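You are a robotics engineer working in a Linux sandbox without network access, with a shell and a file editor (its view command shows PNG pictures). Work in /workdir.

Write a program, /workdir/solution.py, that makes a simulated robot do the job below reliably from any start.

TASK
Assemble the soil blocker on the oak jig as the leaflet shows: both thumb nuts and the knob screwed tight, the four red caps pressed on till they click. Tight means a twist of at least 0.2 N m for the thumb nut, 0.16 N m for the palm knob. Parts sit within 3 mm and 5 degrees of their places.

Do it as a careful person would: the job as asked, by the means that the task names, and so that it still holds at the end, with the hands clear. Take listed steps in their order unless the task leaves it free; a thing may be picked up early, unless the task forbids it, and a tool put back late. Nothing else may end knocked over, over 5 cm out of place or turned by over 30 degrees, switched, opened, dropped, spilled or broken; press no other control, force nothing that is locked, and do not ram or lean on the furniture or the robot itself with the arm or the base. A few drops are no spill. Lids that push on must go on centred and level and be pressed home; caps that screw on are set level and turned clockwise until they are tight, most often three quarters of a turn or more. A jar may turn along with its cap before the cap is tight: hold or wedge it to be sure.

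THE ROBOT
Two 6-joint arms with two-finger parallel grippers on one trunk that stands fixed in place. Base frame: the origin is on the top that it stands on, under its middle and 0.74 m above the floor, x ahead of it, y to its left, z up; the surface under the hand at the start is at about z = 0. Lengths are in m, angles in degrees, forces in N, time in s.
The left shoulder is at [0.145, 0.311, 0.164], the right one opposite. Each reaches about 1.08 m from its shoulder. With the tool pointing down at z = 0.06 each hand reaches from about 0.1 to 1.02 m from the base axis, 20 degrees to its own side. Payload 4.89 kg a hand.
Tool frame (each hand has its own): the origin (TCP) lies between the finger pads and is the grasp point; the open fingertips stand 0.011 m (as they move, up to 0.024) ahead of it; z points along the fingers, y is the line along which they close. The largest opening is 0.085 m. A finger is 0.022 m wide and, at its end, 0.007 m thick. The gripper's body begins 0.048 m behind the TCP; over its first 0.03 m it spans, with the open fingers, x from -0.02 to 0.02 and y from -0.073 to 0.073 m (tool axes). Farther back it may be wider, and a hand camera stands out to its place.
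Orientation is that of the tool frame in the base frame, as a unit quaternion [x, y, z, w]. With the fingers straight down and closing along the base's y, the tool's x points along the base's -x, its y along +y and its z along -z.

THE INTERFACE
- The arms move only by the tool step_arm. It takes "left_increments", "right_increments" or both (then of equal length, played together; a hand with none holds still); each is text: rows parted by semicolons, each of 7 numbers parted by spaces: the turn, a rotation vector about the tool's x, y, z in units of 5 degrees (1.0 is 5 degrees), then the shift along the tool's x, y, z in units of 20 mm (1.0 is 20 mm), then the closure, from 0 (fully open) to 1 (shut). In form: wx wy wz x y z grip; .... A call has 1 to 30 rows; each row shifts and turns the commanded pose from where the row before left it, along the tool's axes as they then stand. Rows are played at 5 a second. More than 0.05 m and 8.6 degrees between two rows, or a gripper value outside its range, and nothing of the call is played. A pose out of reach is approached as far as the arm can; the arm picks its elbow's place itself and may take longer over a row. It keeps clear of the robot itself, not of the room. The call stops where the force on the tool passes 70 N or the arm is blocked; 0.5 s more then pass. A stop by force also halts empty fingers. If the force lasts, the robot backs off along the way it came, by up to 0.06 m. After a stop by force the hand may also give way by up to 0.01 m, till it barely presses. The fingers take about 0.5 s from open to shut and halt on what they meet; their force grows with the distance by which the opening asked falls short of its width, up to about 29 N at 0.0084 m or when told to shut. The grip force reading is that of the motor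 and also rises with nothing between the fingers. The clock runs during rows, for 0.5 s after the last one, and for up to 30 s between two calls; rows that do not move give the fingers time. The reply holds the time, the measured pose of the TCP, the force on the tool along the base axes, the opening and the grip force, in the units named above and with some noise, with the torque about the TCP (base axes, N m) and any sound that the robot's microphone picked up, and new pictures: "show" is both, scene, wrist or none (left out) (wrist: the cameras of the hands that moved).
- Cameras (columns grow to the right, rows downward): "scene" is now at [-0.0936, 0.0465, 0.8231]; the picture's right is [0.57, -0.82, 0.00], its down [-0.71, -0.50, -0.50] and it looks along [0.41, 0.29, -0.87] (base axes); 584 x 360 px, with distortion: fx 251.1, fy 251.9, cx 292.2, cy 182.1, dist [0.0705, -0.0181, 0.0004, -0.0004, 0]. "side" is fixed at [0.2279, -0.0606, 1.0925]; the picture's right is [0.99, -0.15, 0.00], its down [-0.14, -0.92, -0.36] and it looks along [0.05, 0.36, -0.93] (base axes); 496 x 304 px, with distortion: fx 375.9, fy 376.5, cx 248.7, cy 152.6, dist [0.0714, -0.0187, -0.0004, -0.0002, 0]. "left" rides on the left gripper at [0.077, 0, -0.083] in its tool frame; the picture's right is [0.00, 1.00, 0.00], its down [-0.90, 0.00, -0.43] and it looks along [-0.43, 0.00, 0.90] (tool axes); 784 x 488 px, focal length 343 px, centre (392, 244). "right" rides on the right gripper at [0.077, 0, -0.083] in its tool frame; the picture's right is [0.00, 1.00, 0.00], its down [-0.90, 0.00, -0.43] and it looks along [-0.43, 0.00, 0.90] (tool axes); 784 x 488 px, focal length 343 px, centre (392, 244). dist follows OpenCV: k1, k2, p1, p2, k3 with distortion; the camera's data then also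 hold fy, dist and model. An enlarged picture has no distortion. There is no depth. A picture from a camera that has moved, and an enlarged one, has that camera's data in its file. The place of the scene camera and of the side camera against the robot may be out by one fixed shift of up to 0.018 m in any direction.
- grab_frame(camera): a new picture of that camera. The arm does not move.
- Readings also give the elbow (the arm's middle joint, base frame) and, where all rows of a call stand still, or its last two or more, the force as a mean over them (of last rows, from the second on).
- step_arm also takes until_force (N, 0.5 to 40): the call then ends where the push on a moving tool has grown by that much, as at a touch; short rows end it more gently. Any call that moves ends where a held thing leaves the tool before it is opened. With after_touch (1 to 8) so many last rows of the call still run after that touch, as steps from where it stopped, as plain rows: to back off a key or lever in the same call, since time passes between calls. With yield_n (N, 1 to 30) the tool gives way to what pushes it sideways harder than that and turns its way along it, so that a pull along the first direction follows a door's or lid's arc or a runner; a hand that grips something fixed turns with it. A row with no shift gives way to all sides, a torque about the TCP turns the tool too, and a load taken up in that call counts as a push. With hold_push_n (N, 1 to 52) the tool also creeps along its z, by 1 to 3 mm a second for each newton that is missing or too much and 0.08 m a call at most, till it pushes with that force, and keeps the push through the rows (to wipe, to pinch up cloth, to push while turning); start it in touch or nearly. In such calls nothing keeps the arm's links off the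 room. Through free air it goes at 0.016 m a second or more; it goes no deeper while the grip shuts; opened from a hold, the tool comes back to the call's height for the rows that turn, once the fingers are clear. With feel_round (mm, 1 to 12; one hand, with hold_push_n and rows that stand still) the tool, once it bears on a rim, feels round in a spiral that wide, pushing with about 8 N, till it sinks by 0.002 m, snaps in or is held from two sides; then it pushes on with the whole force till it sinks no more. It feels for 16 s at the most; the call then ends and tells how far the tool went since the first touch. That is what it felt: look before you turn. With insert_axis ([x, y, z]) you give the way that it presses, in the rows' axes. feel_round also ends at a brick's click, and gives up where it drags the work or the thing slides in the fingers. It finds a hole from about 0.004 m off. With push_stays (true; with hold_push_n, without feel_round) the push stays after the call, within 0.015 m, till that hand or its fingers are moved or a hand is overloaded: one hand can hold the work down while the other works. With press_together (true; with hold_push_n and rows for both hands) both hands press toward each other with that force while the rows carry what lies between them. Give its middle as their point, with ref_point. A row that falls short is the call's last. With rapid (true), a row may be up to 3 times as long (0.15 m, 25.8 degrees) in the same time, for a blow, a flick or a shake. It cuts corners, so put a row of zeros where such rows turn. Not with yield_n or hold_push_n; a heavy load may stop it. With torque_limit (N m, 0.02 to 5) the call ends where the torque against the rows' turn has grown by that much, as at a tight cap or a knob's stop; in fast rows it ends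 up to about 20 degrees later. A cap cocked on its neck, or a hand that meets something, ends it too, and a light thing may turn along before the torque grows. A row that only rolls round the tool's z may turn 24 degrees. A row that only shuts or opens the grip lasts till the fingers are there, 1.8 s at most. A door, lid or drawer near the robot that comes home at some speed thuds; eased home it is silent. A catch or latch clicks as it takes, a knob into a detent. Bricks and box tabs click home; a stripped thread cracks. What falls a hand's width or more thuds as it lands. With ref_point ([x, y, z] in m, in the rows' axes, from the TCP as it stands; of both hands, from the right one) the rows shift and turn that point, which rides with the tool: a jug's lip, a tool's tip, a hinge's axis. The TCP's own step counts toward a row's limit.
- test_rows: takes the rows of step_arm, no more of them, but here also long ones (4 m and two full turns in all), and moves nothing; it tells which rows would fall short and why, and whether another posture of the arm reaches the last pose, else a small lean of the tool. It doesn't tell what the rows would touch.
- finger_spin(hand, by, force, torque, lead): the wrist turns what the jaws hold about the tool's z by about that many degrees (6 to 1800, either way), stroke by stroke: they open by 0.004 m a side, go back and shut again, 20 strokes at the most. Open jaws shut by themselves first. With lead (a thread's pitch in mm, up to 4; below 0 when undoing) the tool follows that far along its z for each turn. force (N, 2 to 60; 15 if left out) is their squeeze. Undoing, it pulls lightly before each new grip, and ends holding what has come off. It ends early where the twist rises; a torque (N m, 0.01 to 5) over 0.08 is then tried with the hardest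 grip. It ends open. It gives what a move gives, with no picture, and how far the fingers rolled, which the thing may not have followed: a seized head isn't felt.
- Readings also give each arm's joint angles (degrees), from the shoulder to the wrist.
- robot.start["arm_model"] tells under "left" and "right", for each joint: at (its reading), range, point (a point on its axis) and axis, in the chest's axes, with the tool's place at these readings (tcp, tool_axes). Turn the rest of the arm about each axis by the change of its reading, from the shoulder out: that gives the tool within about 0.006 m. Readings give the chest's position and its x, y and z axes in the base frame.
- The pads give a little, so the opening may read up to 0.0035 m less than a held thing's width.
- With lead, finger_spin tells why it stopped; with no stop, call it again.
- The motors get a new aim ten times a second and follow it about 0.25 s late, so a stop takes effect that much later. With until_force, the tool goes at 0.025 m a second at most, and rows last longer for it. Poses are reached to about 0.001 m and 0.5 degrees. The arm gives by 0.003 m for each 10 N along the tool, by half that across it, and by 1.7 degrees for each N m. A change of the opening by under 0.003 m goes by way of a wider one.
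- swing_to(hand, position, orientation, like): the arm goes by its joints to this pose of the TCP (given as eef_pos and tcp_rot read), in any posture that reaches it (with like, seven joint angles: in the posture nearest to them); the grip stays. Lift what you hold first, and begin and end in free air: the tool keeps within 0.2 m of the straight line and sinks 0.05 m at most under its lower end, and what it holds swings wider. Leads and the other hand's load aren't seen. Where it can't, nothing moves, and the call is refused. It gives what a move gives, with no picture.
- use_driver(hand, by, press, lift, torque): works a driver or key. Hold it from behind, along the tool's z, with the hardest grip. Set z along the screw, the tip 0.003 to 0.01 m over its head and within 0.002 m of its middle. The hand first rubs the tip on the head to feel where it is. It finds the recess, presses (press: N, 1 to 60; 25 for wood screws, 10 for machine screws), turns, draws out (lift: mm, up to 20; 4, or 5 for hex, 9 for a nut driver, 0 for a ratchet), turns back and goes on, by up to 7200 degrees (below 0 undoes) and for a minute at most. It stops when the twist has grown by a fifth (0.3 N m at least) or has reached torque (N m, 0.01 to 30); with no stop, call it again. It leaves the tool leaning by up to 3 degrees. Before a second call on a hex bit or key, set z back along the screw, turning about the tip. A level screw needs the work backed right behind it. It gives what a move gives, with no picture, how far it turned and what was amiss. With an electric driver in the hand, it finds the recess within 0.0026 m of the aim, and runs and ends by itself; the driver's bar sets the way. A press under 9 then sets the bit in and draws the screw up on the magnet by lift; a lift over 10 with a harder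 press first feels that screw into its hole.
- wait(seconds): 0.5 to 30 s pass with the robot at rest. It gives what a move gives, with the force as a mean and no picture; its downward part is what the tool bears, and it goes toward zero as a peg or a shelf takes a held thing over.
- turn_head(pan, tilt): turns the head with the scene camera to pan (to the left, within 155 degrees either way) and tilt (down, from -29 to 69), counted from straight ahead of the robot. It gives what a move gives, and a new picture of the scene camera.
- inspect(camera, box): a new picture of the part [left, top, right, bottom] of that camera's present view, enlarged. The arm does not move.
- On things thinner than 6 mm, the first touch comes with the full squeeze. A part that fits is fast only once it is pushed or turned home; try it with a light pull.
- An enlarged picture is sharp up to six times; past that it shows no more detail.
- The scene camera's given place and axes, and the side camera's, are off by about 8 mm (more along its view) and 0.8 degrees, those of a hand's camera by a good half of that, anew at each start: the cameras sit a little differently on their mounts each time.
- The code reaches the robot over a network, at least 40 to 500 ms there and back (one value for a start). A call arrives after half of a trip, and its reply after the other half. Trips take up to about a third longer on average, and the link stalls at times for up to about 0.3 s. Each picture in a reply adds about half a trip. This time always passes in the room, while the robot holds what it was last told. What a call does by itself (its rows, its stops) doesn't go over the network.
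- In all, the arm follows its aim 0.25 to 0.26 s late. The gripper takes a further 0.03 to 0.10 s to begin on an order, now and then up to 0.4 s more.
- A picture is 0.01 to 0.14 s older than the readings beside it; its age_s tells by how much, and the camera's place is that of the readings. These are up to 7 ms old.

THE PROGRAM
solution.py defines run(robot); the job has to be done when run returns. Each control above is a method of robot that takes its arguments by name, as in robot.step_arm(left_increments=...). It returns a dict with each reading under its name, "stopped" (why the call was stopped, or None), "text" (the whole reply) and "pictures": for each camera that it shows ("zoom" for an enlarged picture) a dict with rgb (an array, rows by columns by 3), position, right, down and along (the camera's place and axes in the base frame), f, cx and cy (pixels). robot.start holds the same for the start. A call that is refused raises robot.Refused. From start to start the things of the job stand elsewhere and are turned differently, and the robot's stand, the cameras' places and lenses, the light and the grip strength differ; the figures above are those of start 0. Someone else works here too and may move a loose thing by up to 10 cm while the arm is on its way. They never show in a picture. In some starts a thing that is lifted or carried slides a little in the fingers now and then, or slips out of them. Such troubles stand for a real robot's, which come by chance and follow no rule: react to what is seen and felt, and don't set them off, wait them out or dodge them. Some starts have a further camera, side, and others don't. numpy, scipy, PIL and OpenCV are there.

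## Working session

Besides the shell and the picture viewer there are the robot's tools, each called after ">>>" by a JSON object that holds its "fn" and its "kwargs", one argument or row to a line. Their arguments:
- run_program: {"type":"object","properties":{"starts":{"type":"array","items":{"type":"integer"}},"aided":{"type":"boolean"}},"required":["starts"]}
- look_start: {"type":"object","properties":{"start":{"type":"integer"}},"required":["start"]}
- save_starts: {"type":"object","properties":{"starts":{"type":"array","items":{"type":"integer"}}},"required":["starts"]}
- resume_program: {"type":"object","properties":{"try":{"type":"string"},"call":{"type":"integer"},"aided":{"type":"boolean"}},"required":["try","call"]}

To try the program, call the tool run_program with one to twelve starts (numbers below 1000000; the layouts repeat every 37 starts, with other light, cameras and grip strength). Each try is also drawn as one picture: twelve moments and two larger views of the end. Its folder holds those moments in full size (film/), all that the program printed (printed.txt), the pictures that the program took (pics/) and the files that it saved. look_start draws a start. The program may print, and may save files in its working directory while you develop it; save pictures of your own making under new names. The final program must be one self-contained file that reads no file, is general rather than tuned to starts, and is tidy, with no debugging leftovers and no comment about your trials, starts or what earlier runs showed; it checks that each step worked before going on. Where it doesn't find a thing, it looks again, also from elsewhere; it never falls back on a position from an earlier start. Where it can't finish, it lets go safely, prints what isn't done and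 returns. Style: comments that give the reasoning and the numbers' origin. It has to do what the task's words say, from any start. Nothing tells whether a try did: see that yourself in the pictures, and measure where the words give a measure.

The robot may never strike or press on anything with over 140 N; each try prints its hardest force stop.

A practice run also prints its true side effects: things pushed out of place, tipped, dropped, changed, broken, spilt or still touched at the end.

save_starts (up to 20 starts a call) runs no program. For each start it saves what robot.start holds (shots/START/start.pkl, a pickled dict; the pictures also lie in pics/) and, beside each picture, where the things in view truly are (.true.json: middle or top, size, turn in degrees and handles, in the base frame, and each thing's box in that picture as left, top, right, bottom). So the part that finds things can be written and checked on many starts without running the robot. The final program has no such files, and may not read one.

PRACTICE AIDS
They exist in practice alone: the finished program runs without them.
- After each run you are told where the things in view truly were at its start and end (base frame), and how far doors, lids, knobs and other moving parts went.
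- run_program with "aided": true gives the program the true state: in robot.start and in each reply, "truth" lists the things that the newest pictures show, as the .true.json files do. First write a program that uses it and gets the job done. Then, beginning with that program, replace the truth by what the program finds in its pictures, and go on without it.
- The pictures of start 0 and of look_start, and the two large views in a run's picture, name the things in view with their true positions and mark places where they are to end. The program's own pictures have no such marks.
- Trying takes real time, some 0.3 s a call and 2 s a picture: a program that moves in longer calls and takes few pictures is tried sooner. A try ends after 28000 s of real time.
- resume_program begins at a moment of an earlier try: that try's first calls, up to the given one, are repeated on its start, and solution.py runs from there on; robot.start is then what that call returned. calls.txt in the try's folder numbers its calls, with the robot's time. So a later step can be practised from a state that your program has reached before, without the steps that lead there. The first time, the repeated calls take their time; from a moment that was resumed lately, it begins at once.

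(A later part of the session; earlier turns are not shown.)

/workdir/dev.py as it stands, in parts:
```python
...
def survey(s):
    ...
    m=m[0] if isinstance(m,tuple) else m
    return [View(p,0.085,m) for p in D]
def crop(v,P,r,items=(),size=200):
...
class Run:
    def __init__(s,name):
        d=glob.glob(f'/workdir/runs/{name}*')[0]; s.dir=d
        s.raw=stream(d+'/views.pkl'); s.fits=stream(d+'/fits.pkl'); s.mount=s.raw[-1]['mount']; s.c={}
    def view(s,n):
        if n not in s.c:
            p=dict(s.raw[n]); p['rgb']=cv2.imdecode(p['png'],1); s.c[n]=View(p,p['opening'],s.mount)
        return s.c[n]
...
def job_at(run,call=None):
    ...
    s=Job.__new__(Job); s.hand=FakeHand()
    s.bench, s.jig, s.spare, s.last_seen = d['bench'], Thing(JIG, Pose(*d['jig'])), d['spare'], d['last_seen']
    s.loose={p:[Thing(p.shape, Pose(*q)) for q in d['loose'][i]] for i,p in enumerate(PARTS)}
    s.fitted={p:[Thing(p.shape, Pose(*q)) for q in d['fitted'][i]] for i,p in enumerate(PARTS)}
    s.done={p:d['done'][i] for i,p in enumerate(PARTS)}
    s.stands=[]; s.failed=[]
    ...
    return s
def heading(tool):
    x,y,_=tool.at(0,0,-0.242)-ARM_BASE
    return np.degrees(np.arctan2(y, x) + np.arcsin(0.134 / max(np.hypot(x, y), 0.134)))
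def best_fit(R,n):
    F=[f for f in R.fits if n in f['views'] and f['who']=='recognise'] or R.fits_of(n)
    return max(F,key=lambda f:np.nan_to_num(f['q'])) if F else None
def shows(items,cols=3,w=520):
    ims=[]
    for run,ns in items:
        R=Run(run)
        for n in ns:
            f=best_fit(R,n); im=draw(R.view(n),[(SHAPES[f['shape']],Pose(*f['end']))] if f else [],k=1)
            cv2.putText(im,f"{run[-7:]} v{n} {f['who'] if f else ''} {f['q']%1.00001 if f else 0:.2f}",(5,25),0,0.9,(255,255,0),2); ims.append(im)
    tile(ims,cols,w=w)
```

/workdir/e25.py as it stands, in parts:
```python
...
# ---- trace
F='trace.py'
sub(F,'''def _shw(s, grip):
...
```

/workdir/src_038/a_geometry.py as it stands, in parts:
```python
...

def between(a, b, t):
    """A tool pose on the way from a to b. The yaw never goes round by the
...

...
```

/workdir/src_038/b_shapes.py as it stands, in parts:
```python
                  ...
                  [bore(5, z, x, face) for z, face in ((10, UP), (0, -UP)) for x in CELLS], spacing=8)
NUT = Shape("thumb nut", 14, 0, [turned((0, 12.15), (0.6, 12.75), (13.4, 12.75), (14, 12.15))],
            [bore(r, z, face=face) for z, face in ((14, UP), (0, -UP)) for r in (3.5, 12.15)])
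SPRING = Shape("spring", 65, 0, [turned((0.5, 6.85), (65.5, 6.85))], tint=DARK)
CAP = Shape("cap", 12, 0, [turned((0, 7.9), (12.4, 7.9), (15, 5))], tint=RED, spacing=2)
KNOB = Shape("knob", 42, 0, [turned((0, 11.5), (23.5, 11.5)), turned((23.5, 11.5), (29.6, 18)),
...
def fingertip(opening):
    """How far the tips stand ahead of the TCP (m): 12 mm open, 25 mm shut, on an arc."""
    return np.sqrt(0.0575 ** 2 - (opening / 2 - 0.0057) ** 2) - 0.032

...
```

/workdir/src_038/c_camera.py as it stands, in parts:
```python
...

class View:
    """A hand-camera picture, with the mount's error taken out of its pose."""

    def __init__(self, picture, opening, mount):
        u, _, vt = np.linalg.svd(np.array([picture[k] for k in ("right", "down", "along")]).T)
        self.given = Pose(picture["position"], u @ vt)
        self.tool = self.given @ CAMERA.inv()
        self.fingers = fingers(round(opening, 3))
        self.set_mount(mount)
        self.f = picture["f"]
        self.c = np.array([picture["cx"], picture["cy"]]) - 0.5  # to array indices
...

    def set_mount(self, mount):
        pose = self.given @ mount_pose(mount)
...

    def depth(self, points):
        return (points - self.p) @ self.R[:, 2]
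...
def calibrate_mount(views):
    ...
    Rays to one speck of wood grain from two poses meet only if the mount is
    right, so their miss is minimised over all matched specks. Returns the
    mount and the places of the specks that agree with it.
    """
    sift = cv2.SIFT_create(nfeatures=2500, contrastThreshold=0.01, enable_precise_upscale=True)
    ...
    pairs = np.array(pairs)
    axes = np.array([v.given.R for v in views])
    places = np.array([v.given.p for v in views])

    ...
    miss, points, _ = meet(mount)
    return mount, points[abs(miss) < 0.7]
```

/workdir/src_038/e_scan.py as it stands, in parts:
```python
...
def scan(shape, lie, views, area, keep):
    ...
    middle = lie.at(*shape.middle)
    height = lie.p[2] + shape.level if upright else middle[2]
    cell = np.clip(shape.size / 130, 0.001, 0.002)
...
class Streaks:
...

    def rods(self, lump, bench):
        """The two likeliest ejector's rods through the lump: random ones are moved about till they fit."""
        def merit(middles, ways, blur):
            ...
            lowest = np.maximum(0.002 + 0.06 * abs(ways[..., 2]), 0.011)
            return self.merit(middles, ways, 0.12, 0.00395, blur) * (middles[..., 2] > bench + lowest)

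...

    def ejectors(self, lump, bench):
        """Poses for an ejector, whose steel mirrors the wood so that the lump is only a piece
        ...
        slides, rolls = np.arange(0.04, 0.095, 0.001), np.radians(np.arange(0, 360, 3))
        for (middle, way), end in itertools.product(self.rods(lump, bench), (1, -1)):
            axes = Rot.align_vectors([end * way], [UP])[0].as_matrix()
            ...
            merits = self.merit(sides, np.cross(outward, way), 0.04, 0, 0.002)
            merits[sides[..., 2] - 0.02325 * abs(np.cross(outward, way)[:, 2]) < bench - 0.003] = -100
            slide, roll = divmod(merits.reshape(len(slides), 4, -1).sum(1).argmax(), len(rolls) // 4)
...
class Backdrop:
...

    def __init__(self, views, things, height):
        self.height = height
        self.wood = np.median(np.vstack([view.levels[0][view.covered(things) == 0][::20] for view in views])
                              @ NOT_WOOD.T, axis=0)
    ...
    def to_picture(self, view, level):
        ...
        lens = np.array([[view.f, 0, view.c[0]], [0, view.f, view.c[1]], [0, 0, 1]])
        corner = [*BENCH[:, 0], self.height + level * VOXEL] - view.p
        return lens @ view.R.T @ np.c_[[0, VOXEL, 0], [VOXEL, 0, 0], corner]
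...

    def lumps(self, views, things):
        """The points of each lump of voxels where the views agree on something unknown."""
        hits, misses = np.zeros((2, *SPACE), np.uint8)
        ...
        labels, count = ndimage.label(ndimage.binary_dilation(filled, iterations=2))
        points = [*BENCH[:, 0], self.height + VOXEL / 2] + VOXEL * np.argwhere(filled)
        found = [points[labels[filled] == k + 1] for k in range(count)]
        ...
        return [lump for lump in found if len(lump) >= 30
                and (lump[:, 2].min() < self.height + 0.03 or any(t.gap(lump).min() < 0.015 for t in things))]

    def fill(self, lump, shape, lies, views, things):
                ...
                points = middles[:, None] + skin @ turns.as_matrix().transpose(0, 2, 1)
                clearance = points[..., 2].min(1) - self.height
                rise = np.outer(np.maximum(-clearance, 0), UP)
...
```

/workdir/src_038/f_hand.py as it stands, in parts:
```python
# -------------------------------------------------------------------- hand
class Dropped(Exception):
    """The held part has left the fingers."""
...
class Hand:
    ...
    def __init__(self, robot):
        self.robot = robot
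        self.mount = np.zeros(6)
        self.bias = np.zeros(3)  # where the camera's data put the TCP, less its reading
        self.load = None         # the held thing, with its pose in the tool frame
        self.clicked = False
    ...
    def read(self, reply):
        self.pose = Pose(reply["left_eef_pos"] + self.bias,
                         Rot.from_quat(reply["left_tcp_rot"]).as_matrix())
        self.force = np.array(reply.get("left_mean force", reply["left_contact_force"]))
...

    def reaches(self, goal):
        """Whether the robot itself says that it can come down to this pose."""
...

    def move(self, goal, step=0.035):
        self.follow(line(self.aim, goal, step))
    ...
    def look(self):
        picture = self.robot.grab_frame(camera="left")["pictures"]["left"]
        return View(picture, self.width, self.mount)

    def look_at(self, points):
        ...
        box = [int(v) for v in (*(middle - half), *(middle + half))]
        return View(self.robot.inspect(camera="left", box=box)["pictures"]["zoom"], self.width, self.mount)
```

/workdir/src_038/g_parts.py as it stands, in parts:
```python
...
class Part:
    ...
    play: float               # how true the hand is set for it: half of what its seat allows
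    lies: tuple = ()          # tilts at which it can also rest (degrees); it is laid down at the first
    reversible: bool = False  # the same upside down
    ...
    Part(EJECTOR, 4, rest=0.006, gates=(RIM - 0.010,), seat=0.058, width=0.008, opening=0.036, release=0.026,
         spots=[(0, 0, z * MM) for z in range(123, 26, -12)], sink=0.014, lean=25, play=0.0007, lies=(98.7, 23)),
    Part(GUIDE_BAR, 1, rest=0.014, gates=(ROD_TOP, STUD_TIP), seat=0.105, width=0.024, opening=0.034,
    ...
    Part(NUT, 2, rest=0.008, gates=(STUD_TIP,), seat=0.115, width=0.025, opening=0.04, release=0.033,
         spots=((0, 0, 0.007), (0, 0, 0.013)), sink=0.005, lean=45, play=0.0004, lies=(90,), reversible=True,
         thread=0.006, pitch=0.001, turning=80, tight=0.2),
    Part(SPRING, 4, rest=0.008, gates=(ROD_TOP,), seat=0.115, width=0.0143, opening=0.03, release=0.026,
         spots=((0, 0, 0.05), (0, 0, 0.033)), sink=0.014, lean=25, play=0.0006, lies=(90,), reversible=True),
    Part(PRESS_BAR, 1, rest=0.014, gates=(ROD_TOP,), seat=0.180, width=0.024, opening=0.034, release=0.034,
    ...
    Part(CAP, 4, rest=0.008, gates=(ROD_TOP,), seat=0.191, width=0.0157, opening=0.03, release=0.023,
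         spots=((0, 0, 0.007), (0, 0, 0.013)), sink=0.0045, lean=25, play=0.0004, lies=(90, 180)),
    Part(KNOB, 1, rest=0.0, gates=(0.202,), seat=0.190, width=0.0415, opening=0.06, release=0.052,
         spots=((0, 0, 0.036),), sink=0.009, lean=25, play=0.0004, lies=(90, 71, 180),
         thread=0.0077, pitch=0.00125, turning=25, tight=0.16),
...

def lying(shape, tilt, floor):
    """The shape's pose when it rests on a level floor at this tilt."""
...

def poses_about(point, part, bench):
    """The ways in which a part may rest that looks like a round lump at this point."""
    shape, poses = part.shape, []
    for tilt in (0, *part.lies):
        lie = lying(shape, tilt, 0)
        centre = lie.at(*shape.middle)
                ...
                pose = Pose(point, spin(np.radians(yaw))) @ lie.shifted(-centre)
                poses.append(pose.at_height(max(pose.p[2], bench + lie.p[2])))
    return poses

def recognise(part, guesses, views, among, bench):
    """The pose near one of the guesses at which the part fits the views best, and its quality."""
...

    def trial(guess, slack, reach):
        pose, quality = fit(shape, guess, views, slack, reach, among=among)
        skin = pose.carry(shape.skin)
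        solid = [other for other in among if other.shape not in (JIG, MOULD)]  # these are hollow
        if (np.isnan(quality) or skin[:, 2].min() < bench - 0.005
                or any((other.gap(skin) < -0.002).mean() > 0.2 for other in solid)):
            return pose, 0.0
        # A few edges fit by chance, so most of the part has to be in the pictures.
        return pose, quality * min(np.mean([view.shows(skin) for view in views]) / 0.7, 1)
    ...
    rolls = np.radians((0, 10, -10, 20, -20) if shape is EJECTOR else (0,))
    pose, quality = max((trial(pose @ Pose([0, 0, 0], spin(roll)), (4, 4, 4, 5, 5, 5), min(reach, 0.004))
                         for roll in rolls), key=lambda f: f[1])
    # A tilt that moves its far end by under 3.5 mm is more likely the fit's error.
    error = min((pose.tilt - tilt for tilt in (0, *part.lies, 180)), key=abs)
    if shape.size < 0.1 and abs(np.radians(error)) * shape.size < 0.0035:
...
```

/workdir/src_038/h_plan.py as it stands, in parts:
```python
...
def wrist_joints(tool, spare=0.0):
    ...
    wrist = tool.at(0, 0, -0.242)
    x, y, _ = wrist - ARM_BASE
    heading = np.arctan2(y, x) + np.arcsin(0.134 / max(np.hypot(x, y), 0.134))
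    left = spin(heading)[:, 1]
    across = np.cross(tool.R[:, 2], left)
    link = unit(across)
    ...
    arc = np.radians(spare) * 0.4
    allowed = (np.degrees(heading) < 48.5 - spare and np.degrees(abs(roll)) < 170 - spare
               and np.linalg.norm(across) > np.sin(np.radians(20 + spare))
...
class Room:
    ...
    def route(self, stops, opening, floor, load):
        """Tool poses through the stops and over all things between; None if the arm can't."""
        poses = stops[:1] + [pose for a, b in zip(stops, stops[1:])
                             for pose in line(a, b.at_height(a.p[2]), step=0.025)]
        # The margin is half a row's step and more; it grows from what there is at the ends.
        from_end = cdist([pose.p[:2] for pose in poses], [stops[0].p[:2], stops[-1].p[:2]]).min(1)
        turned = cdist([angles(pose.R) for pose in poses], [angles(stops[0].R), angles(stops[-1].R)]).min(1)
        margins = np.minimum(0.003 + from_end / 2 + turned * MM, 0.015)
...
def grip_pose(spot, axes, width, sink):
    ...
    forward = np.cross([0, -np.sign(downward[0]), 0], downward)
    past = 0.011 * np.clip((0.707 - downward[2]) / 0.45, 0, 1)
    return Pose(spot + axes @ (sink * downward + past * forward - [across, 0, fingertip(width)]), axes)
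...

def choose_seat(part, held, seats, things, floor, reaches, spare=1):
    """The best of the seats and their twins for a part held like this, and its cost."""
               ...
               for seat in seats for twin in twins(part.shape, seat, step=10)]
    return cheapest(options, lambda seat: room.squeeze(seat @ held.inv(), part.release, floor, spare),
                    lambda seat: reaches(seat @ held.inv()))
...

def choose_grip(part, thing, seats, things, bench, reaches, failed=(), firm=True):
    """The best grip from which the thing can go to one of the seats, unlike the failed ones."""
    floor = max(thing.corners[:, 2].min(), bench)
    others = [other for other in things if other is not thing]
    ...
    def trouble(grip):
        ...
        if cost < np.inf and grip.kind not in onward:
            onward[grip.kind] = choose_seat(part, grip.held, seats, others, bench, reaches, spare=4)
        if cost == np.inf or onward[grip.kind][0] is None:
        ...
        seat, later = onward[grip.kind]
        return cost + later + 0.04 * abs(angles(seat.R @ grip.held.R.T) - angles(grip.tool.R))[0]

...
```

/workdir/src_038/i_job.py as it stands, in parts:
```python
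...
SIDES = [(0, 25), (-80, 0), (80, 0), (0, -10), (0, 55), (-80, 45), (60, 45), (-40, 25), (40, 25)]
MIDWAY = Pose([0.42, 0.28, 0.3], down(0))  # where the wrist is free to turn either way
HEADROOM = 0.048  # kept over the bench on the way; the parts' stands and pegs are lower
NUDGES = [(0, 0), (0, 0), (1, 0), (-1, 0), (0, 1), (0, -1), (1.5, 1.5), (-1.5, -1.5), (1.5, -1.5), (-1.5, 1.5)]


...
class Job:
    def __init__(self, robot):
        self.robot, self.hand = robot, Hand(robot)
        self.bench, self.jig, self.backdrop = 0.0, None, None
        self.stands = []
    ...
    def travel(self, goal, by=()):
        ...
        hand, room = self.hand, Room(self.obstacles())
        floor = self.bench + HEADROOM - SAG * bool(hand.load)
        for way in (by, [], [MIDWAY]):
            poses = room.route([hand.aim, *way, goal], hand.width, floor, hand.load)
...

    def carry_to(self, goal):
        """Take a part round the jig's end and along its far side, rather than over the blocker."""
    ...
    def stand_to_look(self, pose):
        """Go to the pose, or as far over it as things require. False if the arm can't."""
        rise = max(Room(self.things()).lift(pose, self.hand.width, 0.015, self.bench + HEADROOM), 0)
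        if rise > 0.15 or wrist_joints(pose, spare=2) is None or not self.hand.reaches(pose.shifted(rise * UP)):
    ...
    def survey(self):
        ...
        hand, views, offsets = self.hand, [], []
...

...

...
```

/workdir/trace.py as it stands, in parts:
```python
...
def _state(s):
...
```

View /workdir/v/m1.png

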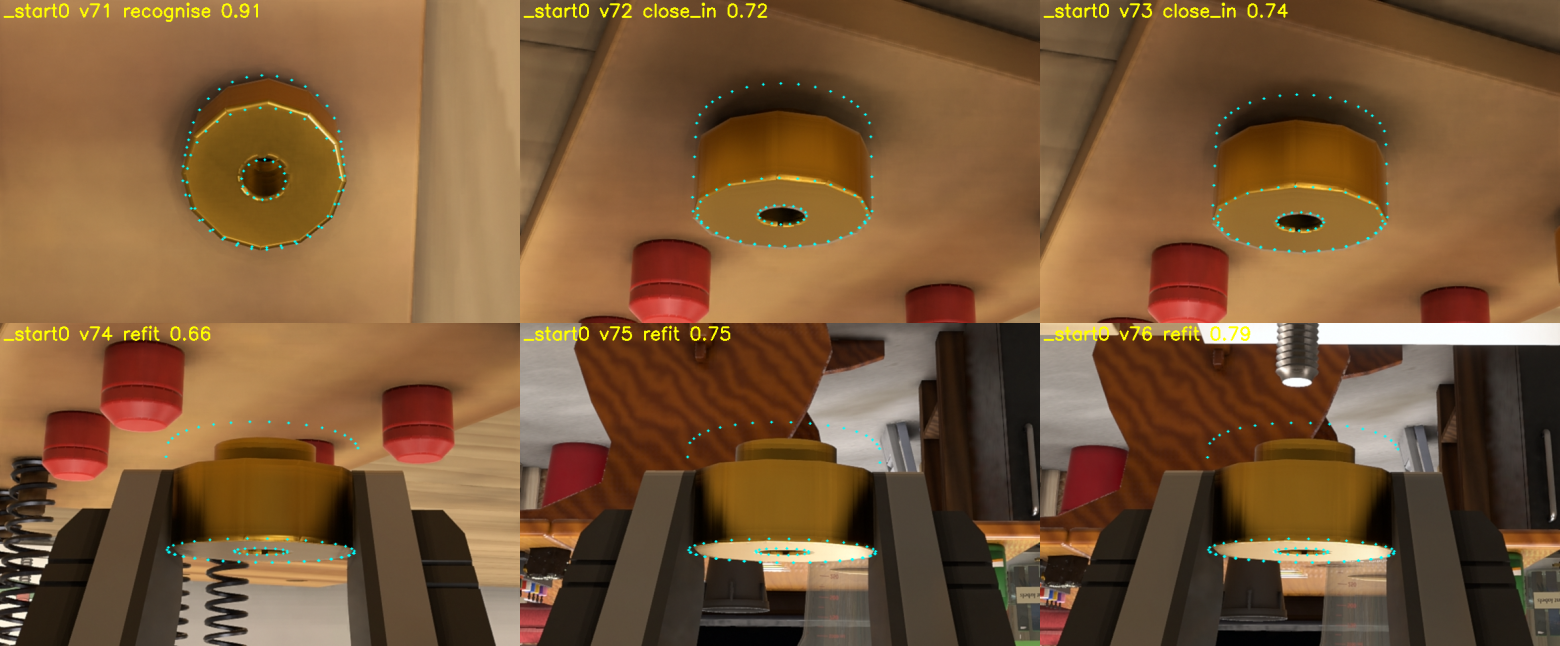

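```bash
cd /workdir; python - <<'E'
from dev import *
R=Run('038_start0')
def nut(h,rb,r=12.75): return Shape("thumb nut", 14, 0, [turned((0,rb),(h,rb)),turned((h, r-0.3), (h+.3, r), (13.4, r), (14, r-0.6))],[bore(3.5,14),bore(r-0.6,14),bore(3.5,0,face=-UP)])
ns=[69,70,71,72,73,74,75,76]
for h in (3,3.5,4,4.5,5):
  for rb in (6.5,7,7.5):
    sh=nut(h,rb); out=[]
    for n in ns:
        f=best_fit(R,n); p,q=fit(sh,Pose(*f['end']),[R.view(n)],(1,1,1,2,2,0),0.001); out.append(q)
    print(h,rb,np.array(out),np.mean(out).round(3))
shows([('038_start16',[161,162,163,100,101,102]),('038_start2',[145,146,147,221,222,223])],4,390)
E
```

```text
3 6.5 [0.97 0.94 0.99 0.75 0.77 0.85 0.86 0.89] 0.875
3 7 [0.97 0.94 0.99 0.74 0.76 0.76 0.84 0.85] 0.856
3 7.5 [0.97 0.94 0.99 0.72 0.73 0.77 0.82 0.84] 0.847
3.5 6.5 [0.97 0.95 0.97 0.83 0.81 0.77 0.78 0.78] 0.858
3.5 7 [0.97 0.95 0.97 0.83 0.83 0.73 0.78 0.8 ] 0.858
3.5 7.5 [0.97 0.95 0.97 0.79 0.75 0.73 0.79 0.8 ] 0.844
4 6.5 [0.97 0.96 0.98 0.91 0.92 0.95 0.95 0.99] 0.953
4 7 [0.97 0.96 0.98 0.9  0.89 0.95 0.93 0.96] 0.941
4 7.5 [0.97 0.96 0.98 0.85 0.84 0.87 0.88 0.9 ] 0.906
4.5 6.5 [0.97 0.97 0.97 0.89 0.9  0.86 0.9  0.92] 0.921
4.5 7 [0.97 0.97 0.97 0.85 0.85 0.84 0.84 0.85] 0.893
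4.5 7.5 [0.97 0.97 0.97 0.84 0.84 0.8  0.82 0.87] 0.885
5 6.5 [0.97 0.94 0.97 0.87 0.85 0.8  0.77 0.79] 0.869
5 7 [0.97 0.94 0.97 0.83 0.82 0.81 0.78 0.8 ] 0.864
5 7.5 [0.97 0.94 0.97 0.79 0.82 0.75 0.78 0.82] 0.854
```

View /workdir/v/m1.png

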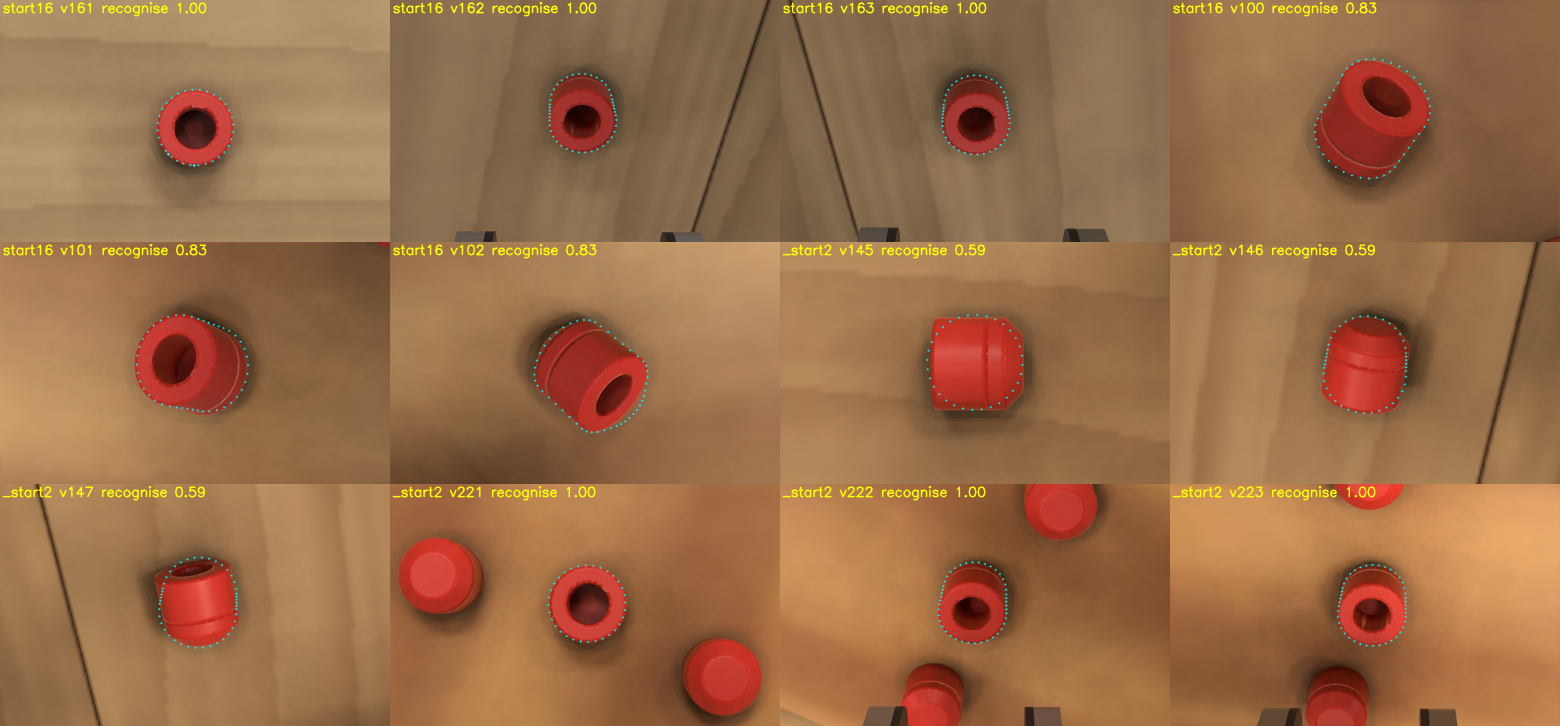

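```bash
cd /workdir; cat > e40.py <<'E'
from ed import *
G,S,C,F,SC,H,P,PL,J=['src/'+n for n in 'a_geometry.py b_shapes.py c_camera.py d_fit.py e_scan.py f_hand.py g_parts.py h_plan.py i_job.py'.split()]
# ---- A: yaw counted about the arm's heading
between(G,'def between(a, b, t):',None,'''def heading(tool):
    """Where the arm points for this tool pose (degrees). In robot.start["arm_model"]
    the wrist is 0.242 m behind the TCP and 0.134 m beside the arm's plane."""
    x, y, _ = tool.at(0, 0, -0.242) - ARM_BASE
    return np.degrees(np.arctan2(y, x) + np.arcsin(0.134 / max(np.hypot(x, y), 0.134)))


def attitude(tool):
    """The tool's angles, with the yaw within half a turn of the arm's heading:
    a move between two such never passes the stop of the last joint."""
    yaw, roll, lean = angles(tool.R)
    return np.array([heading(tool) + wrap(yaw - heading(tool), 360), roll, lean])


def between(a, b, t):
    """A tool pose on the way from a to b."""
    mix = (1 - t) * attitude(a) + t * attitude(b)
    return Pose(a.p + t * (b.p - a.p), Rot.from_euler("ZXY", mix, degrees=True).as_matrix() @ down(0))


def line(start, goal, step, turn=7.0):
    """Tool poses along a straight move that starts and ends gently."""
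    rows = max(np.linalg.norm(goal.p - start.p) / step, np.linalg.norm(attitude(goal) - attitude(start)) / turn)
    speed = np.ones(int(np.ceil(rows)) + 2 if rows > 1 else 1)
    speed[[0, -1]] *= 0.4
    return [between(start, goal, t) for t in np.cumsum(speed) / speed.sum()]


''')
sub(PL,'''    x, y, _ = wrist - ARM_BASE
    heading = np.arctan2(y, x) + np.arcsin(0.134 / max(np.hypot(x, y), 0.134))
    left = spin(heading)[:, 1]
''','''    left = spin(np.radians(heading(tool)))[:, 1]
''')
sub(PL,'np.degrees(heading) < 48.5','heading(tool) < 48.5')
sub(PL,'''        poses = stops[:1] + [pose for a, b in zip(stops, stops[1:])
                             for pose in line(a, b.at_height(a.p[2]), step=0.025)]''','''        poses = stops[:1] + [pose for a, b in zip(stops, stops[1:])
                             for pose in line(a, b.at_height(a.p[2]), step=0.025)]''')
sub(PL,'cdist([angles(pose.R) for pose in poses], [angles(stops[0].R), angles(stops[-1].R)])','cdist([attitude(pose) for pose in poses], [attitude(stops[0]), attitude(stops[-1])])')
sub(PL,'abs(angles(seat.R @ grip.held.R.T) - angles(grip.tool.R))[0]','abs(attitude(seat @ grip.held.inv()) - attitude(grip.tool))[0]')
# ---- fingertips as felt on the bench
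sub(S,'''(m): 12 mm open, 25 mm shut, on an arc."""
    return np.sqrt(0.0575 ** 2 - (opening / 2 - 0.0057) ** 2) - 0.032''','''(m): 11 mm open, 24 mm shut, on an arc."""
    return np.sqrt(0.0575 ** 2 - (opening / 2 - 0.0057) ** 2) - 0.033''')
sub(PL,'past = 0.011 * np.clip','past = 0.010 * np.clip')
# ---- B: the nut's boss
between(S,'NUT = Shape(','SPRING = Shape','''NUT = Shape("thumb nut", 14, 0,
            [turned((0, 6.5), (4, 6.5)), turned((4, 12.45), (4.3, 12.75), (13.4, 12.75), (14, 12.15))],
            [bore(3.5, 14), bore(12.15, 14), bore(3.5, 0, face=-UP)])
''')
sub(P,'''    lies: tuple = ()          # tilts at which it can also rest (degrees); it is laid down at the first''',
'''    lies: tuple = (0,)        # tilts at which it can rest (degrees); it is laid down at one of the first two''')
sub(P,'lies=(98.7, 23))','lies=(23, 98.7, 0))')
sub(P,'play=0.0004, lies=(90,), reversible=True,\n','play=0.0004, lies=(0, 90, 180),\n')
sub(P,'lies=(90,), reversible=True),','lies=(0, 90), reversible=True),')
sub(P,'lies=(90, 180))','lies=(0, 90, 138, 180))')
sub(P,'lies=(90, 71, 180)','lies=(0, 71, 90, 180)')
sub(P,'for tilt in (0, *part.lies):','for tilt in part.lies:')
sub(P,'for tilt in (0, *part.lies, 180))','for tilt in (*part.lies, 180))')
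sub(J,'for tilt in (0, *part.lies)]','for tilt in part.lies]')
sub(J,'for tilt in (0, *part.lies) for floor','for tilt in part.lies for floor')
sub(J,'for tilt in (0, *part.lies[:1]):','for tilt in part.lies[:2]:')
sub(J,'self.spare_seats(part, 0))','self.spare_seats(part, part.lies[0]))')
# ---- the bench is z = 0; the camera's data are corrected instead of the hand's
between(C,'class View:','        self.f = picture','''class View:
    """A hand-camera picture, with the errors of the camera's data taken out of its pose."""

    def __init__(self, picture, opening, mount, bias):
        u, _, vt = np.linalg.svd(np.array([picture[k] for k in ("right", "down", "along")]).T)
        self.given = Pose(picture["position"], u @ vt)
        self.correct(mount, bias)
        self.fingers = fingers(round(opening, 3))
''')
between(C,'    def set_mount(self, mount):','    def depth','''    def correct(self, mount, bias):
        """The mount's error turns with the hand; the bias is a shift in the base's axes."""
        nominal = self.given.shifted(-bias)
        pose = nominal @ mount_pose(mount)
        self.tool, self.p, self.R = nominal @ CAMERA.inv(), pose.p, pose.R

''')
sub(C,'''    right, so their miss is minimised over all matched specks. Returns the
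    mount and the places of the specks that agree with it.
    """''','''    right, so their miss is minimised over all matched specks.
    """''')
sub(C,'''    axes = np.array([v.given.R for v in views])
    places = np.array([v.given.p for v in views])''','''    axes, places = np.array([v.R for v in views]), np.array([v.p for v in views])''')
sub(C,'''    return mount, points[abs(miss) < 0.7]
''','''    # That leaves 1 or 2 mm of doubt along the tool. But the robot stands on the
    # bench, so the level that most specks lie on has to come out as z = 0.
    heights = points[abs(miss) < 0.7, 2]
    heights = heights[abs(heights) < 0.006]
    level = max(heights, key=lambda z: (abs(heights - z) < 0.001).sum())
    mount[3:] += np.median(heights[abs(heights - level) < 0.002]) * CAMERA.R[2]
    return mount
''')
sub(H,'''        self.mount = np.zeros(6)
        self.bias = np.zeros(3)  # where the camera's data put the TCP, less its reading
''','''        self.mount = np.zeros(6)
        self.bias = np.zeros(3)  # where the camera's data put the TCP, less its reading
''')
sub(H,'''Pose(reply["left_eef_pos"] + self.bias,
                         Rot.from_quat''','''Pose(reply["left_eef_pos"], Rot.from_quat''')
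sub(H,'self.width, self.mount)','self.width, self.mount, self.bias)',2)
sub(H,'''        return View(self.robot.inspect(camera="left", box=box)["pictures"]["zoom"], self.width''','''        picture = self.robot.inspect(camera="left", box=box)["pictures"]["zoom"]
        return View(picture, self.width''')
between(J,'        hand.mount, specks = calibrate_mount','        for more in','''        hand.bias = np.mean(offsets, axis=0)
        for view in views:
            view.correct(hand.mount, hand.bias)
        hand.mount = calibrate_mount(views)
        for view in views:
            view.correct(hand.mount, hand.bias)
''')
sub(J,"and find the bench's height, the jig and the parts","and find the jig and the parts")
sub(J,'self.bench, self.jig, self.backdrop = 0.0, None, None','self.jig, self.backdrop = None, None')
sub(J,'floor = self.bench + HEADROOM','floor = HEADROOM')
sub(J,'0.015, self.bench + HEADROOM)','0.015, HEADROOM)')
sub(J,'lying(JIG, 0, self.bench)','lying(JIG, 0)')
sub(J,'''Pose([*self.jig.pose.p[:2], self.bench],
                             spin(np.pi / 2 + wrap(self.jig.pose.yaw - np.pi / 2, np.pi)))''','''Pose([*self.jig.pose.p[:2], 0], spin(self.jig.pose.yaw % np.pi))''')
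sub(J,'Backdrop(views, self.things(), self.bench)','Backdrop(views, self.things())')
sub(J,'.at_height(self.bench)) for shape','.at_height(0)) for shape')
sub(J,'self.bench + part.rest','part.rest')
sub(J,'poses_about(lump.mean(0), part, self.bench)','poses_about(lump.mean(0), part)')
sub(J,'ejectors(lump, self.bench)','ejectors(lump)')
sub(J,'lying(shape, tilt, 0)','lying(shape, tilt)')
sub(J,'views, among, self.bench)','views, among)')
sub(J,'- 0.01, self.bench)])','- 0.01, 0)])')
sub(J,'self.bench + floor','floor')
sub(J,'axis=1), self.bench]','axis=1), 0]')
sub(J,'+ [laid], self.bench, ','+ [laid], ')
sub(J,'''self.obstacles(), self.bench,
                                             self.hand.reaches, self.failed''','''self.obstacles(), self.hand.reaches,
                                             self.failed''')
sub(J,'self.bench + 0.009 *','0.009 *')
sub(J,'self.obstacles(), self.bench, hand.reaches)','self.obstacles(), hand.reaches)')
sub(J,'seat.shifted((self.bench - seat.carry(load.shape.corners)[:, 2].min()) * UP)','seat.shifted(-seat.carry(load.shape.corners)[:, 2].min() * UP)')
sub(J,'self.bench + gate + 0.004','gate + 0.004')
sub(J,'self.things(), self.bench, hand.reaches)','self.things(), hand.reaches)')
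sub(J,'part.shape, self.bench + part.seat','part.shape, part.seat')
sub(J,'at_height(self.bench + part.seat)','at_height(part.seat)')
sub(J,'centre, seat = thing.pose.p.copy(), self.bench + part.seat','centre = thing.pose.p.copy()')
sub(J,'max(seat, centre[2]','max(part.seat, centre[2]')
sub(J,'(self.bench - 0.005 - hand','(-0.005 - hand')
sub(P,'def lying(shape, tilt, floor):','def lying(shape, tilt, floor=0.0):')
sub(P,'def poses_about(point, part, bench):','def poses_about(point, part):')
sub(P,'lying(shape, tilt, 0)','lying(shape, tilt)')
sub(P,'bench + lie.p[2]','lie.p[2]')
sub(P,'views, among, bench):','views, among):')
sub(P,'< bench - 0.005','< -0.005')
sub(PL,'things, floor, reaches, spare=1)','things, reaches, spare=1)')
sub(PL,'part.release, floor, spare)','part.release, 0, spare)')
sub(PL,'things, bench, reaches, failed','things, reaches, failed')
sub(PL,'.min(), bench)','.min(), 0)')
sub(PL,'others, bench, reaches','others, reaches')
sub(SC,'def rods(self, lump, bench):','def rods(self, lump):')
sub(SC,'> bench + lowest','> lowest')
sub(SC,'def ejectors(self, lump, bench):','def ejectors(self, lump):')
sub(SC,'self.rods(lump, bench)','self.rods(lump)')
sub(SC,'< bench - 0.003]','< -0.003]')
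sub(SC,'''views, things, height):
        self.height = height
''','''views, things):
''')
sub(SC,'self.height + level * VOXEL','level * VOXEL')
sub(SC,'self.height + VOXEL / 2','VOXEL / 2')
sub(SC,'< self.height + 0.03','< 0.03')
sub(SC,'.min(1) - self.height','.min(1)')
# ---- I: reach tests
between(H,'    def reaches(self, goal):','    def move(','''    def can_follow(self, poses):
        """Whether the robot itself says that the arm can go through these poses."""
        some = poses[::-(len(poses) // 15 + 1)][::-1]
        rows, _ = self.rows([(pose, self.closure) for pose in some])
        return "every row is in reach" in self.robot.test_rows(left_increments=rows)["text"]

    def reaches(self, goal):
        """Whether the hand can come down to this pose, directly or by way of the middle."""
        above = goal.shifted(0.06 * UP)
        for stops in ([self.aim, above], [self.aim, MIDWAY, above]):
            poses = [pose for a, b in zip(stops, stops[1:]) for pose in line(a, b, step=1.0, turn=120.0)]
            if self.can_follow(poses + [goal]):
                return True
        return False

''')
sub(J,'MIDWAY = Pose([0.42, 0.28, 0.3], down(0))  # where the wrist is free to turn either way\n','')
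sub(H,'class Dropped(Exception):','MIDWAY = Pose([0.42, 0.28, 0.3], down(0))  # where the wrist is free to turn either way\n\n\nclass Dropped(Exception):')
between(J,'        for way in (by, [], [MIDWAY]):','    def carry_to','''        doubtful = []
        for way in [by] * bool(by) + [[], [MIDWAY]]:
            poses = room.route([hand.aim, *way, goal], hand.width, floor, hand.load)
            if poses and hand.can_follow(poses):
                return hand.follow(poses)
            doubtful = doubtful or poses
        if not doubtful:
            raise Setback("there is no clear way for the arm")
        hand.follow(doubtful)  # the arm keeps clear of the robot by itself, and may still arrive

''')
# ---- C, D, E, H: telling things apart
open('/workdir/'+F,'a').write('''def fit_along(shape, pose, views, slack, reach=0.004, among=()):
    """Like fit(). A bar's long edges fit however far it has slid along them,
    so unless its holes and ends fit as well, other places on its line are tried."""
    fits = [fit(shape, pose, views, slack, reach, among=among)]
    if shape in (GUIDE_BAR, PRESS_BAR) and FAINT < fits[0][1] < 0.85:
        fits += [fit(shape, fits[0][0] @ Pose([slide, 0, 0]), views, slack, among=among)
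                 for slide in np.arange(-0.049, 0.05, 0.007)]
    return max(fits, key=lambda f: np.nan_to_num(f[1]))


def colours_agree(shape, pose, views):
    """False where an outline fits, but the colours within it show that it is a mistake."""
    def colours(view, points):
        points = pose.carry(points)
        return view.sample(view.project(points)[None])[0, view.shows(points)]

    if shape is GUIDE_BAR:  # it is bare steel; the press bar, of the same section, is green
        red, green, _ = np.vstack([colours(view, shape.skin) for view in views]).T
        return (green - red > 0.2).mean() < 0.25
    votes = 0
    if shape is CAP:  # its open end is about 0.9 darker in the middle, its shut end is not
        for view, (z, side) in itertools.product(views, ((0, -1), (15, 1))):
            inner, outer = (colours(view, turned((z, radius)) * MM)[:, 0] for radius in (2.5, 6))
            if side * unit(view.p - pose.p) @ pose.R[:, 2] > 0.4 and len(inner) and len(outer):
                votes += side * (inner.mean() - outer.mean() + 0.35)
    return votes >= 0


''')
between(P,'        pose, quality = fit(shape, guess, views, slack, reach, among=among)','        # A few edges','''        pose, quality = fit(shape, guess, views, slack, reach, among=among)
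        skin = pose.carry(shape.skin)
        if (np.isnan(quality) or skin[:, 2].min() < -0.005 or not colours_agree(shape, pose, views)
                or any(clashes(Thing(shape, pose), other) for other in among)):
            return pose, 0.0
''')
sub(P,'def recognise(','''def clashes(thing, other):
    """Whether the two cannot both be where they are thought to be."""
    if other.shape is thing.shape and np.linalg.norm(other.middle - thing.middle) < 0.007:
        return True
    hollow = other.shape in (JIG, MOULD)
    return not hollow and (other.gap(thing.skin) < -0.002).mean() > 0.2


def recognise(''')
sub(P,'''    def trial(guess, slack, reach):
        pose, quality = fit(shape,''','''    def trial(guess, slack, reach, method=fit):
        pose, quality = method(shape,''')
sub(P,'''(4, 4, 4, 5, 5, 5), min(reach, 0.004))
                         for roll in rolls), key=lambda f: f[1])''','''(4, 4, 4, 5, 5, 5), min(reach, 0.004),
                               fit_along) for roll in rolls), key=lambda f: f[1])''')
sub(J,'''        pose, quality = fit(part.shape, thing.pose, [hand.look_at(thing.corners)],
                            (4, 4, 0.1, 0.3, 0.3, 4), among=self.things(but=thing))''','''        pose, quality = fit_along(part.shape, thing.pose, [hand.look_at(thing.corners)],
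                                  (4, 4, 0.1, 0.3, 0.3, 4), among=self.things(but=thing))''')
sub(J,'''            if len(found) < count and free(Thing(shape, pose)):
                found''','''            if len(found) < count and free(Thing(shape, pose)) and (shape is CAP or colours_agree(shape, pose, views)):
                found''')
between(J,'        guesses, among = [thing.pose]','            views += [view','''        guesses = [thing.pose] + poses_about(thing.middle if lump is None else lump.mean(0), part)
        among = self.things(but=thing)
        if lump is not None:
''')
E
python e40.py && grep -n "bench\b" src/*.py | grep -v "#\|\"\"\"" ; sed -i 's/^def heading(tool):/def _old_heading(tool):/' dev.py
python - <<'E'
from ed import *
sub('dev.py',"View(p,p['opening'],s.mount)","View(p,p['opening'],s.mount,s.bias)")
sub('dev.py',"s.mount=s.raw[-1]['mount'];","s.mount=s.raw[-1]['mount']; s.bias=s.raw[-1].get('bias',np.array([0,0,stream(d+'/states.pkl')[0].get('bench',0)]));")
sub('dev.py',"View(p,0.085,m)","View(p,0.085,m,np.zeros(3))")
sub('dev.py',"s.bench, s.jig, s.spare, s.last_seen = d['bench'], Thing","s.bench=d.get('bench',0); s.jig, s.spare, s.last_seen = Thing")
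sub('dev.py',"    s.done={p:d['done']","    for t in s.things()[1:]: t.pose=t.pose.shifted(-s.bench*UP)\n    s.done={p:d['done']")
sub('t40.py',"j0.things(),j.bench)","j0.things())")
sub('trace.py',"def _vi(s, picture, opening, mount):\n    _view_init(s, picture, opening, mount)","def _vi(s, picture, opening, mount, bias):\n    _view_init(s, picture, opening, mount, bias)")
sub('trace.py',"d['mount'] = mount;","d['mount'] = mount; d['bias'] = bias;")
sub('trace.py',"f'bench {s.bench*1000:.1f} jig","f'jig")
sub('trace.py',"dict(bench=s.bench, jig","dict(jig")
sub('trace.py',"backdrop=(s.backdrop.height, s","backdrop=(0, s")
sub('trace.py',"s.bench, s.jig, s.spare, s.last_seen = d['bench'], Thing","s.jig, s.spare, s.last_seen = Thing")
sub('trace.py',"    if who not in ('<listcomp>',","    if who == 'fit_along': who = sys._getframe(2).f_code.co_name\n    if who not in ('<listcomp>',")
E
grep -n "self.bench" src/*.py; cat src/*.py > /tmp/all.py; python -m pyflakes /tmp/all.py 2>&1 | head
```

```text
python3.13: No module named pyflakes
```

```bash
cd /workdir; cat > t44.py <<'E'
from dev import *
import re
def cases(run,names):
    R=Run(run); out=[]
    for f in R.fits:
        if f['who']=='recognise' and f['shape'] in names: out.append(f)
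    return R,out
runs=sys.argv[1].split(','); names=sys.argv[2].split(','); ims=[]
for run in runs:
    R,C=cases(run,names)
    for f in C:
        part=PART[SHAPES[f['shape']]]; V=[R.view(n) for n in f['views']]
        tr=[g for g in R.fits if g['who']=='trial' and g['views']==f['views']]
        among=[Thing(SHAPES[n],Pose(p,Rm).shifted(-R.bias)) for n,p,Rm in tr[0]['among'] if n in SHAPES]
        first=Pose(*tr[0]['start']).shifted(-R.bias); old=Pose(*f['end']).shifted(-R.bias); t=time.time()
        start=old if f['q']>1.3 else first
        pose,q=recognise(part,[start]+poses_about(start.at(*part.shape.middle),part),V,among)
        print(run,f['views'][:3],f['shape'],f"old q {f['q']-1:.2f} t{old.tilt:.0f} -> q {q:.2f} t{pose.tilt:.0f} mid",pose.at(*part.shape.middle)*1000,tr[-1]['true'][-40:],f'{time.time()-t:.0f}s',flush=True)
        im=crop(V[1],pose.at(*part.shape.middle),part.shape.size*0.8,[(part.shape,pose)],190); cv2.putText(im,f"{run[9:]} v{f['views'][1]} {q:.2f} t{pose.tilt:.0f}",(2,14),0,0.45,(255,255,0),1); ims.append(im)
tile(ims,8,out=sys.argv[3])
E
(python t44.py 038_start0,038_start2 cap,"thumb nut" v/a.png > /tmp/a.txt 2>&1 &  python t44.py 038_start16,038_start18 cap,"thumb nut" v/b.png > /tmp/b.txt 2>&1; wait); cat /tmp/a.txt /tmp/b.txt; python -c "
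import cv2,numpy as np
cv2.imwrite('v/m1.png',np.vstack([cv2.imread('v/a.png'),cv2.imread('v/b.png')]))"
```

```text
038_start0 [69, 70, 71] thumb nut old q 0.91 t0 -> q 0.97 t0 mid [148.7  161.13  15.7 ] true [159. 225.  15.] foot 8 y81.0 t0 4s
038_start0 [78, 79, 80] thumb nut old q 0.86 t0 -> q 0.95 t0 mid [495.26 534.64   7.31] true [159. 225.  15.] foot 8 y81.0 t0 3s
038_start0 [167, 168, 169] cap old q 1.00 t0 -> q 1.00 t0 mid [348.64 381.74   7.39] true [349. 382.   8.] foot 0 y121.0 t0 7s
038_start0 [182, 183, 184] cap old q 0.95 t0 -> q 0.95 t180 mid [288.5  240.18   8.44] true [289. 241.   8.] foot 0 y177.0 t180 5s
038_start0 [201, 202, 203] cap old q 0.01 t90 -> q 0.00 t0 mid [523.5  321.57   7.5 ] true [262. 445. 199.] foot 191 y102.0 t0 5s
038_start0 [204] cap old q 0.00 t90 -> q 0.00 t90 mid [116.98 531.35 126.13] ue [115. 468.   9.] foot -4 y-166.0 t135 2s
Traceback (most recent call last):
  File "/workdir/t44.py", line 19, in <module>
    im=crop(V[1],pose.at(*part.shape.middle),part.shape.size*0.8,[(part.shape,pose)],190); cv2.putText(im,f"{run[9:]} v{f['views'][1]} {q:.2f} t{pose.tilt:.0f}",(2,14),0,0.45,(255,255,0),1); ims.append(im)
            ~^^^
IndexError: list index out of range
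038_start16 [50, 51, 52] thumb nut old q 0.90 t0 -> q 0.93 t0 mid [171.62 262.67  14.45] true [172. 263.  15.] foot 8 y95.0 t0 4s
038_start16 [100, 101, 102] cap old q 0.83 t40 -> q 0.96 t138 mid [202.79 226.2   16.91] true [203. 226.  17.] foot 4 y2.0 t135 5s
038_start16 [105, 106, 107] cap old q 0.86 t45 -> q 0.89 t138 mid [202.73 226.56  17.16] true [203. 227.  17.] foot 4 y0.0 t135 5s
038_start16 [120, 121, 122] cap old q 1.00 t0 -> q 1.00 t180 mid [540.94 528.3    7.83] true [541. 529.   8.] foot 0 y-25.0 t180 5s
038_start16 [136, 137, 138] cap old q 1.00 t0 -> q 1.00 t180 mid [542.9  528.82   8.04] true [543. 529.   8.] foot 0 y-23.0 t180 5s
038_start16 [152, 153, 154] cap old q 1.00 t0 -> q 1.00 t180 mid [541.35 527.63   7.97] true [542. 528.   8.] foot 0 y-22.0 t180 5s
038_start16 [161, 162, 163] cap old q 1.00 t0 -> q 1.00 t180 mid [508.13 439.34   8.16] true [508. 439.   8.] foot 0 y-22.0 t180 5s
038_start16 [176, 177, 178] cap old q 1.00 t0 -> q 1.00 t180 mid [539.91 528.38   7.82] true [540. 529.   8.] foot 0 y-22.0 t180 4s
038_start16 [192, 193, 194] cap old q 1.00 t0 -> q 1.00 t180 mid [539.91 528.19   7.85] true [540. 528.   8.] foot 0 y-22.0 t180 5s
038_start16 [208, 209, 210] cap old q 1.00 t0 -> q 1.00 t180 mid [539.62 528.17   8.13] true [540. 528.   8.] foot 0 y-22.0 t180 4s
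038_start16 [224, 225, 226] cap old q 1.00 t0 -> q 1.00 t180 mid [540.   528.45   8.  ] true [540. 529.   8.] foot 0 y-22.0 t180 4s
038_start16 [240, 241, 242] cap old q 1.00 t0 -> q 1.00 t180 mid [539.9  528.7    8.08] true [540. 529.   8.] foot 0 y-22.0 t178 5s
038_start16 [256, 257, 258] cap old q 1.00 t0 -> q 1.00 t180 mid [539.62 527.17   7.98] true [540. 527.   8.] foot 0 y-23.0 t180 4s
038_start16 [272, 273, 274] cap old q 0.99 t0 -> q 1.00 t180 mid [539.85 527.99   7.97] true [540. 528.   8.] foot 0 y-22.0 t179 4s
038_start18 [96, 97, 98] cap old q 0.55 t0 -> q 0.87 t90 mid [323.44 358.86   8.36] rue [324. 360.   8.] foot -3 y-165.0 t88 6s
038_start18 [111, 112, 113] cap old q 0.58 t21 -> q 0.65 t90 mid [526.96 533.98   8.17] true [527. 535.   8.] foot -3 y141.0 t88 4s
038_start18 [127, 128, 129] cap old q 0.53 t0 -> q 0.78 t90 mid [527.66 533.8    8.  ] true [528. 535.   8.] foot -3 y90.0 t88 4s
038_start18 [143, 144, 145] cap old q 0.55 t0 -> q 0.84 t90 mid [527.12 533.16   8.3 ] true [527. 534.   8.] foot -3 y91.0 t88 4s
038_start18 [159, 160, 161] cap old q 0.50 t0 -> q 0.62 t90 mid [526.99 532.22   8.08] true [527. 533.   8.] foot -3 y91.0 t88 4s
038_start18 [175, 176, 177] cap old q 0.56 t0 -> q 0.87 t90 mid [525.41 532.94   7.85] true [525. 534.   8.] foot -3 y92.0 t88 4s
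038_start18 [191, 192, 193] cap old q 0.54 t0 -> q 0.81 t90 mid [525.56 533.49   8.11] true [526. 535.   8.] foot -3 y92.0 t88 4s
038_start18 [207, 208, 209] cap old q 0.53 t0 -> q 0.79 t90 mid [526.47 531.25   8.07] true [527. 532.   8.] foot -3 y91.0 t88 4s
038_start18 [218, 219, 220] cap old q 0.02 t90 -> q 0.02 t90 mid [383.85 176.66   5.03] true [351. 145.  16.] foot 8 y86.0 t0 5s
038_start18 [221, 222, 223] cap old q 0.83 t90 -> q 0.83 t90 mid [331.71 452.22   7.15] true [332. 454.   8.] foot -3 y-30.0 t86 7sTraceback (most recent call last):
  File "<string>", line 3, in <module>
    cv2.imwrite('v/m1.png',np.vstack([cv2.imread('v/a.png'),cv2.imread('v/b.png')]))
                           ~~~~~~~~~^^^^^^^^^^^^^^^^^^^^^^^^^^^^^^^^^^^^^^^^^^^^^^^
    return _nx.concatenate(arrs, 0, dtype=dtype, casting=casting)
           ~~~~~~~~~~~~~~~^^^^^^^^^^^^^^^^^^^^^^^^^^^^^^^^^^^^^^^
ValueError: all the input array dimensions except for the concatenation axis must match exactly, but along dimension 1, the array at index 0 has size 1560 and the array at index 1 has size 1520
```

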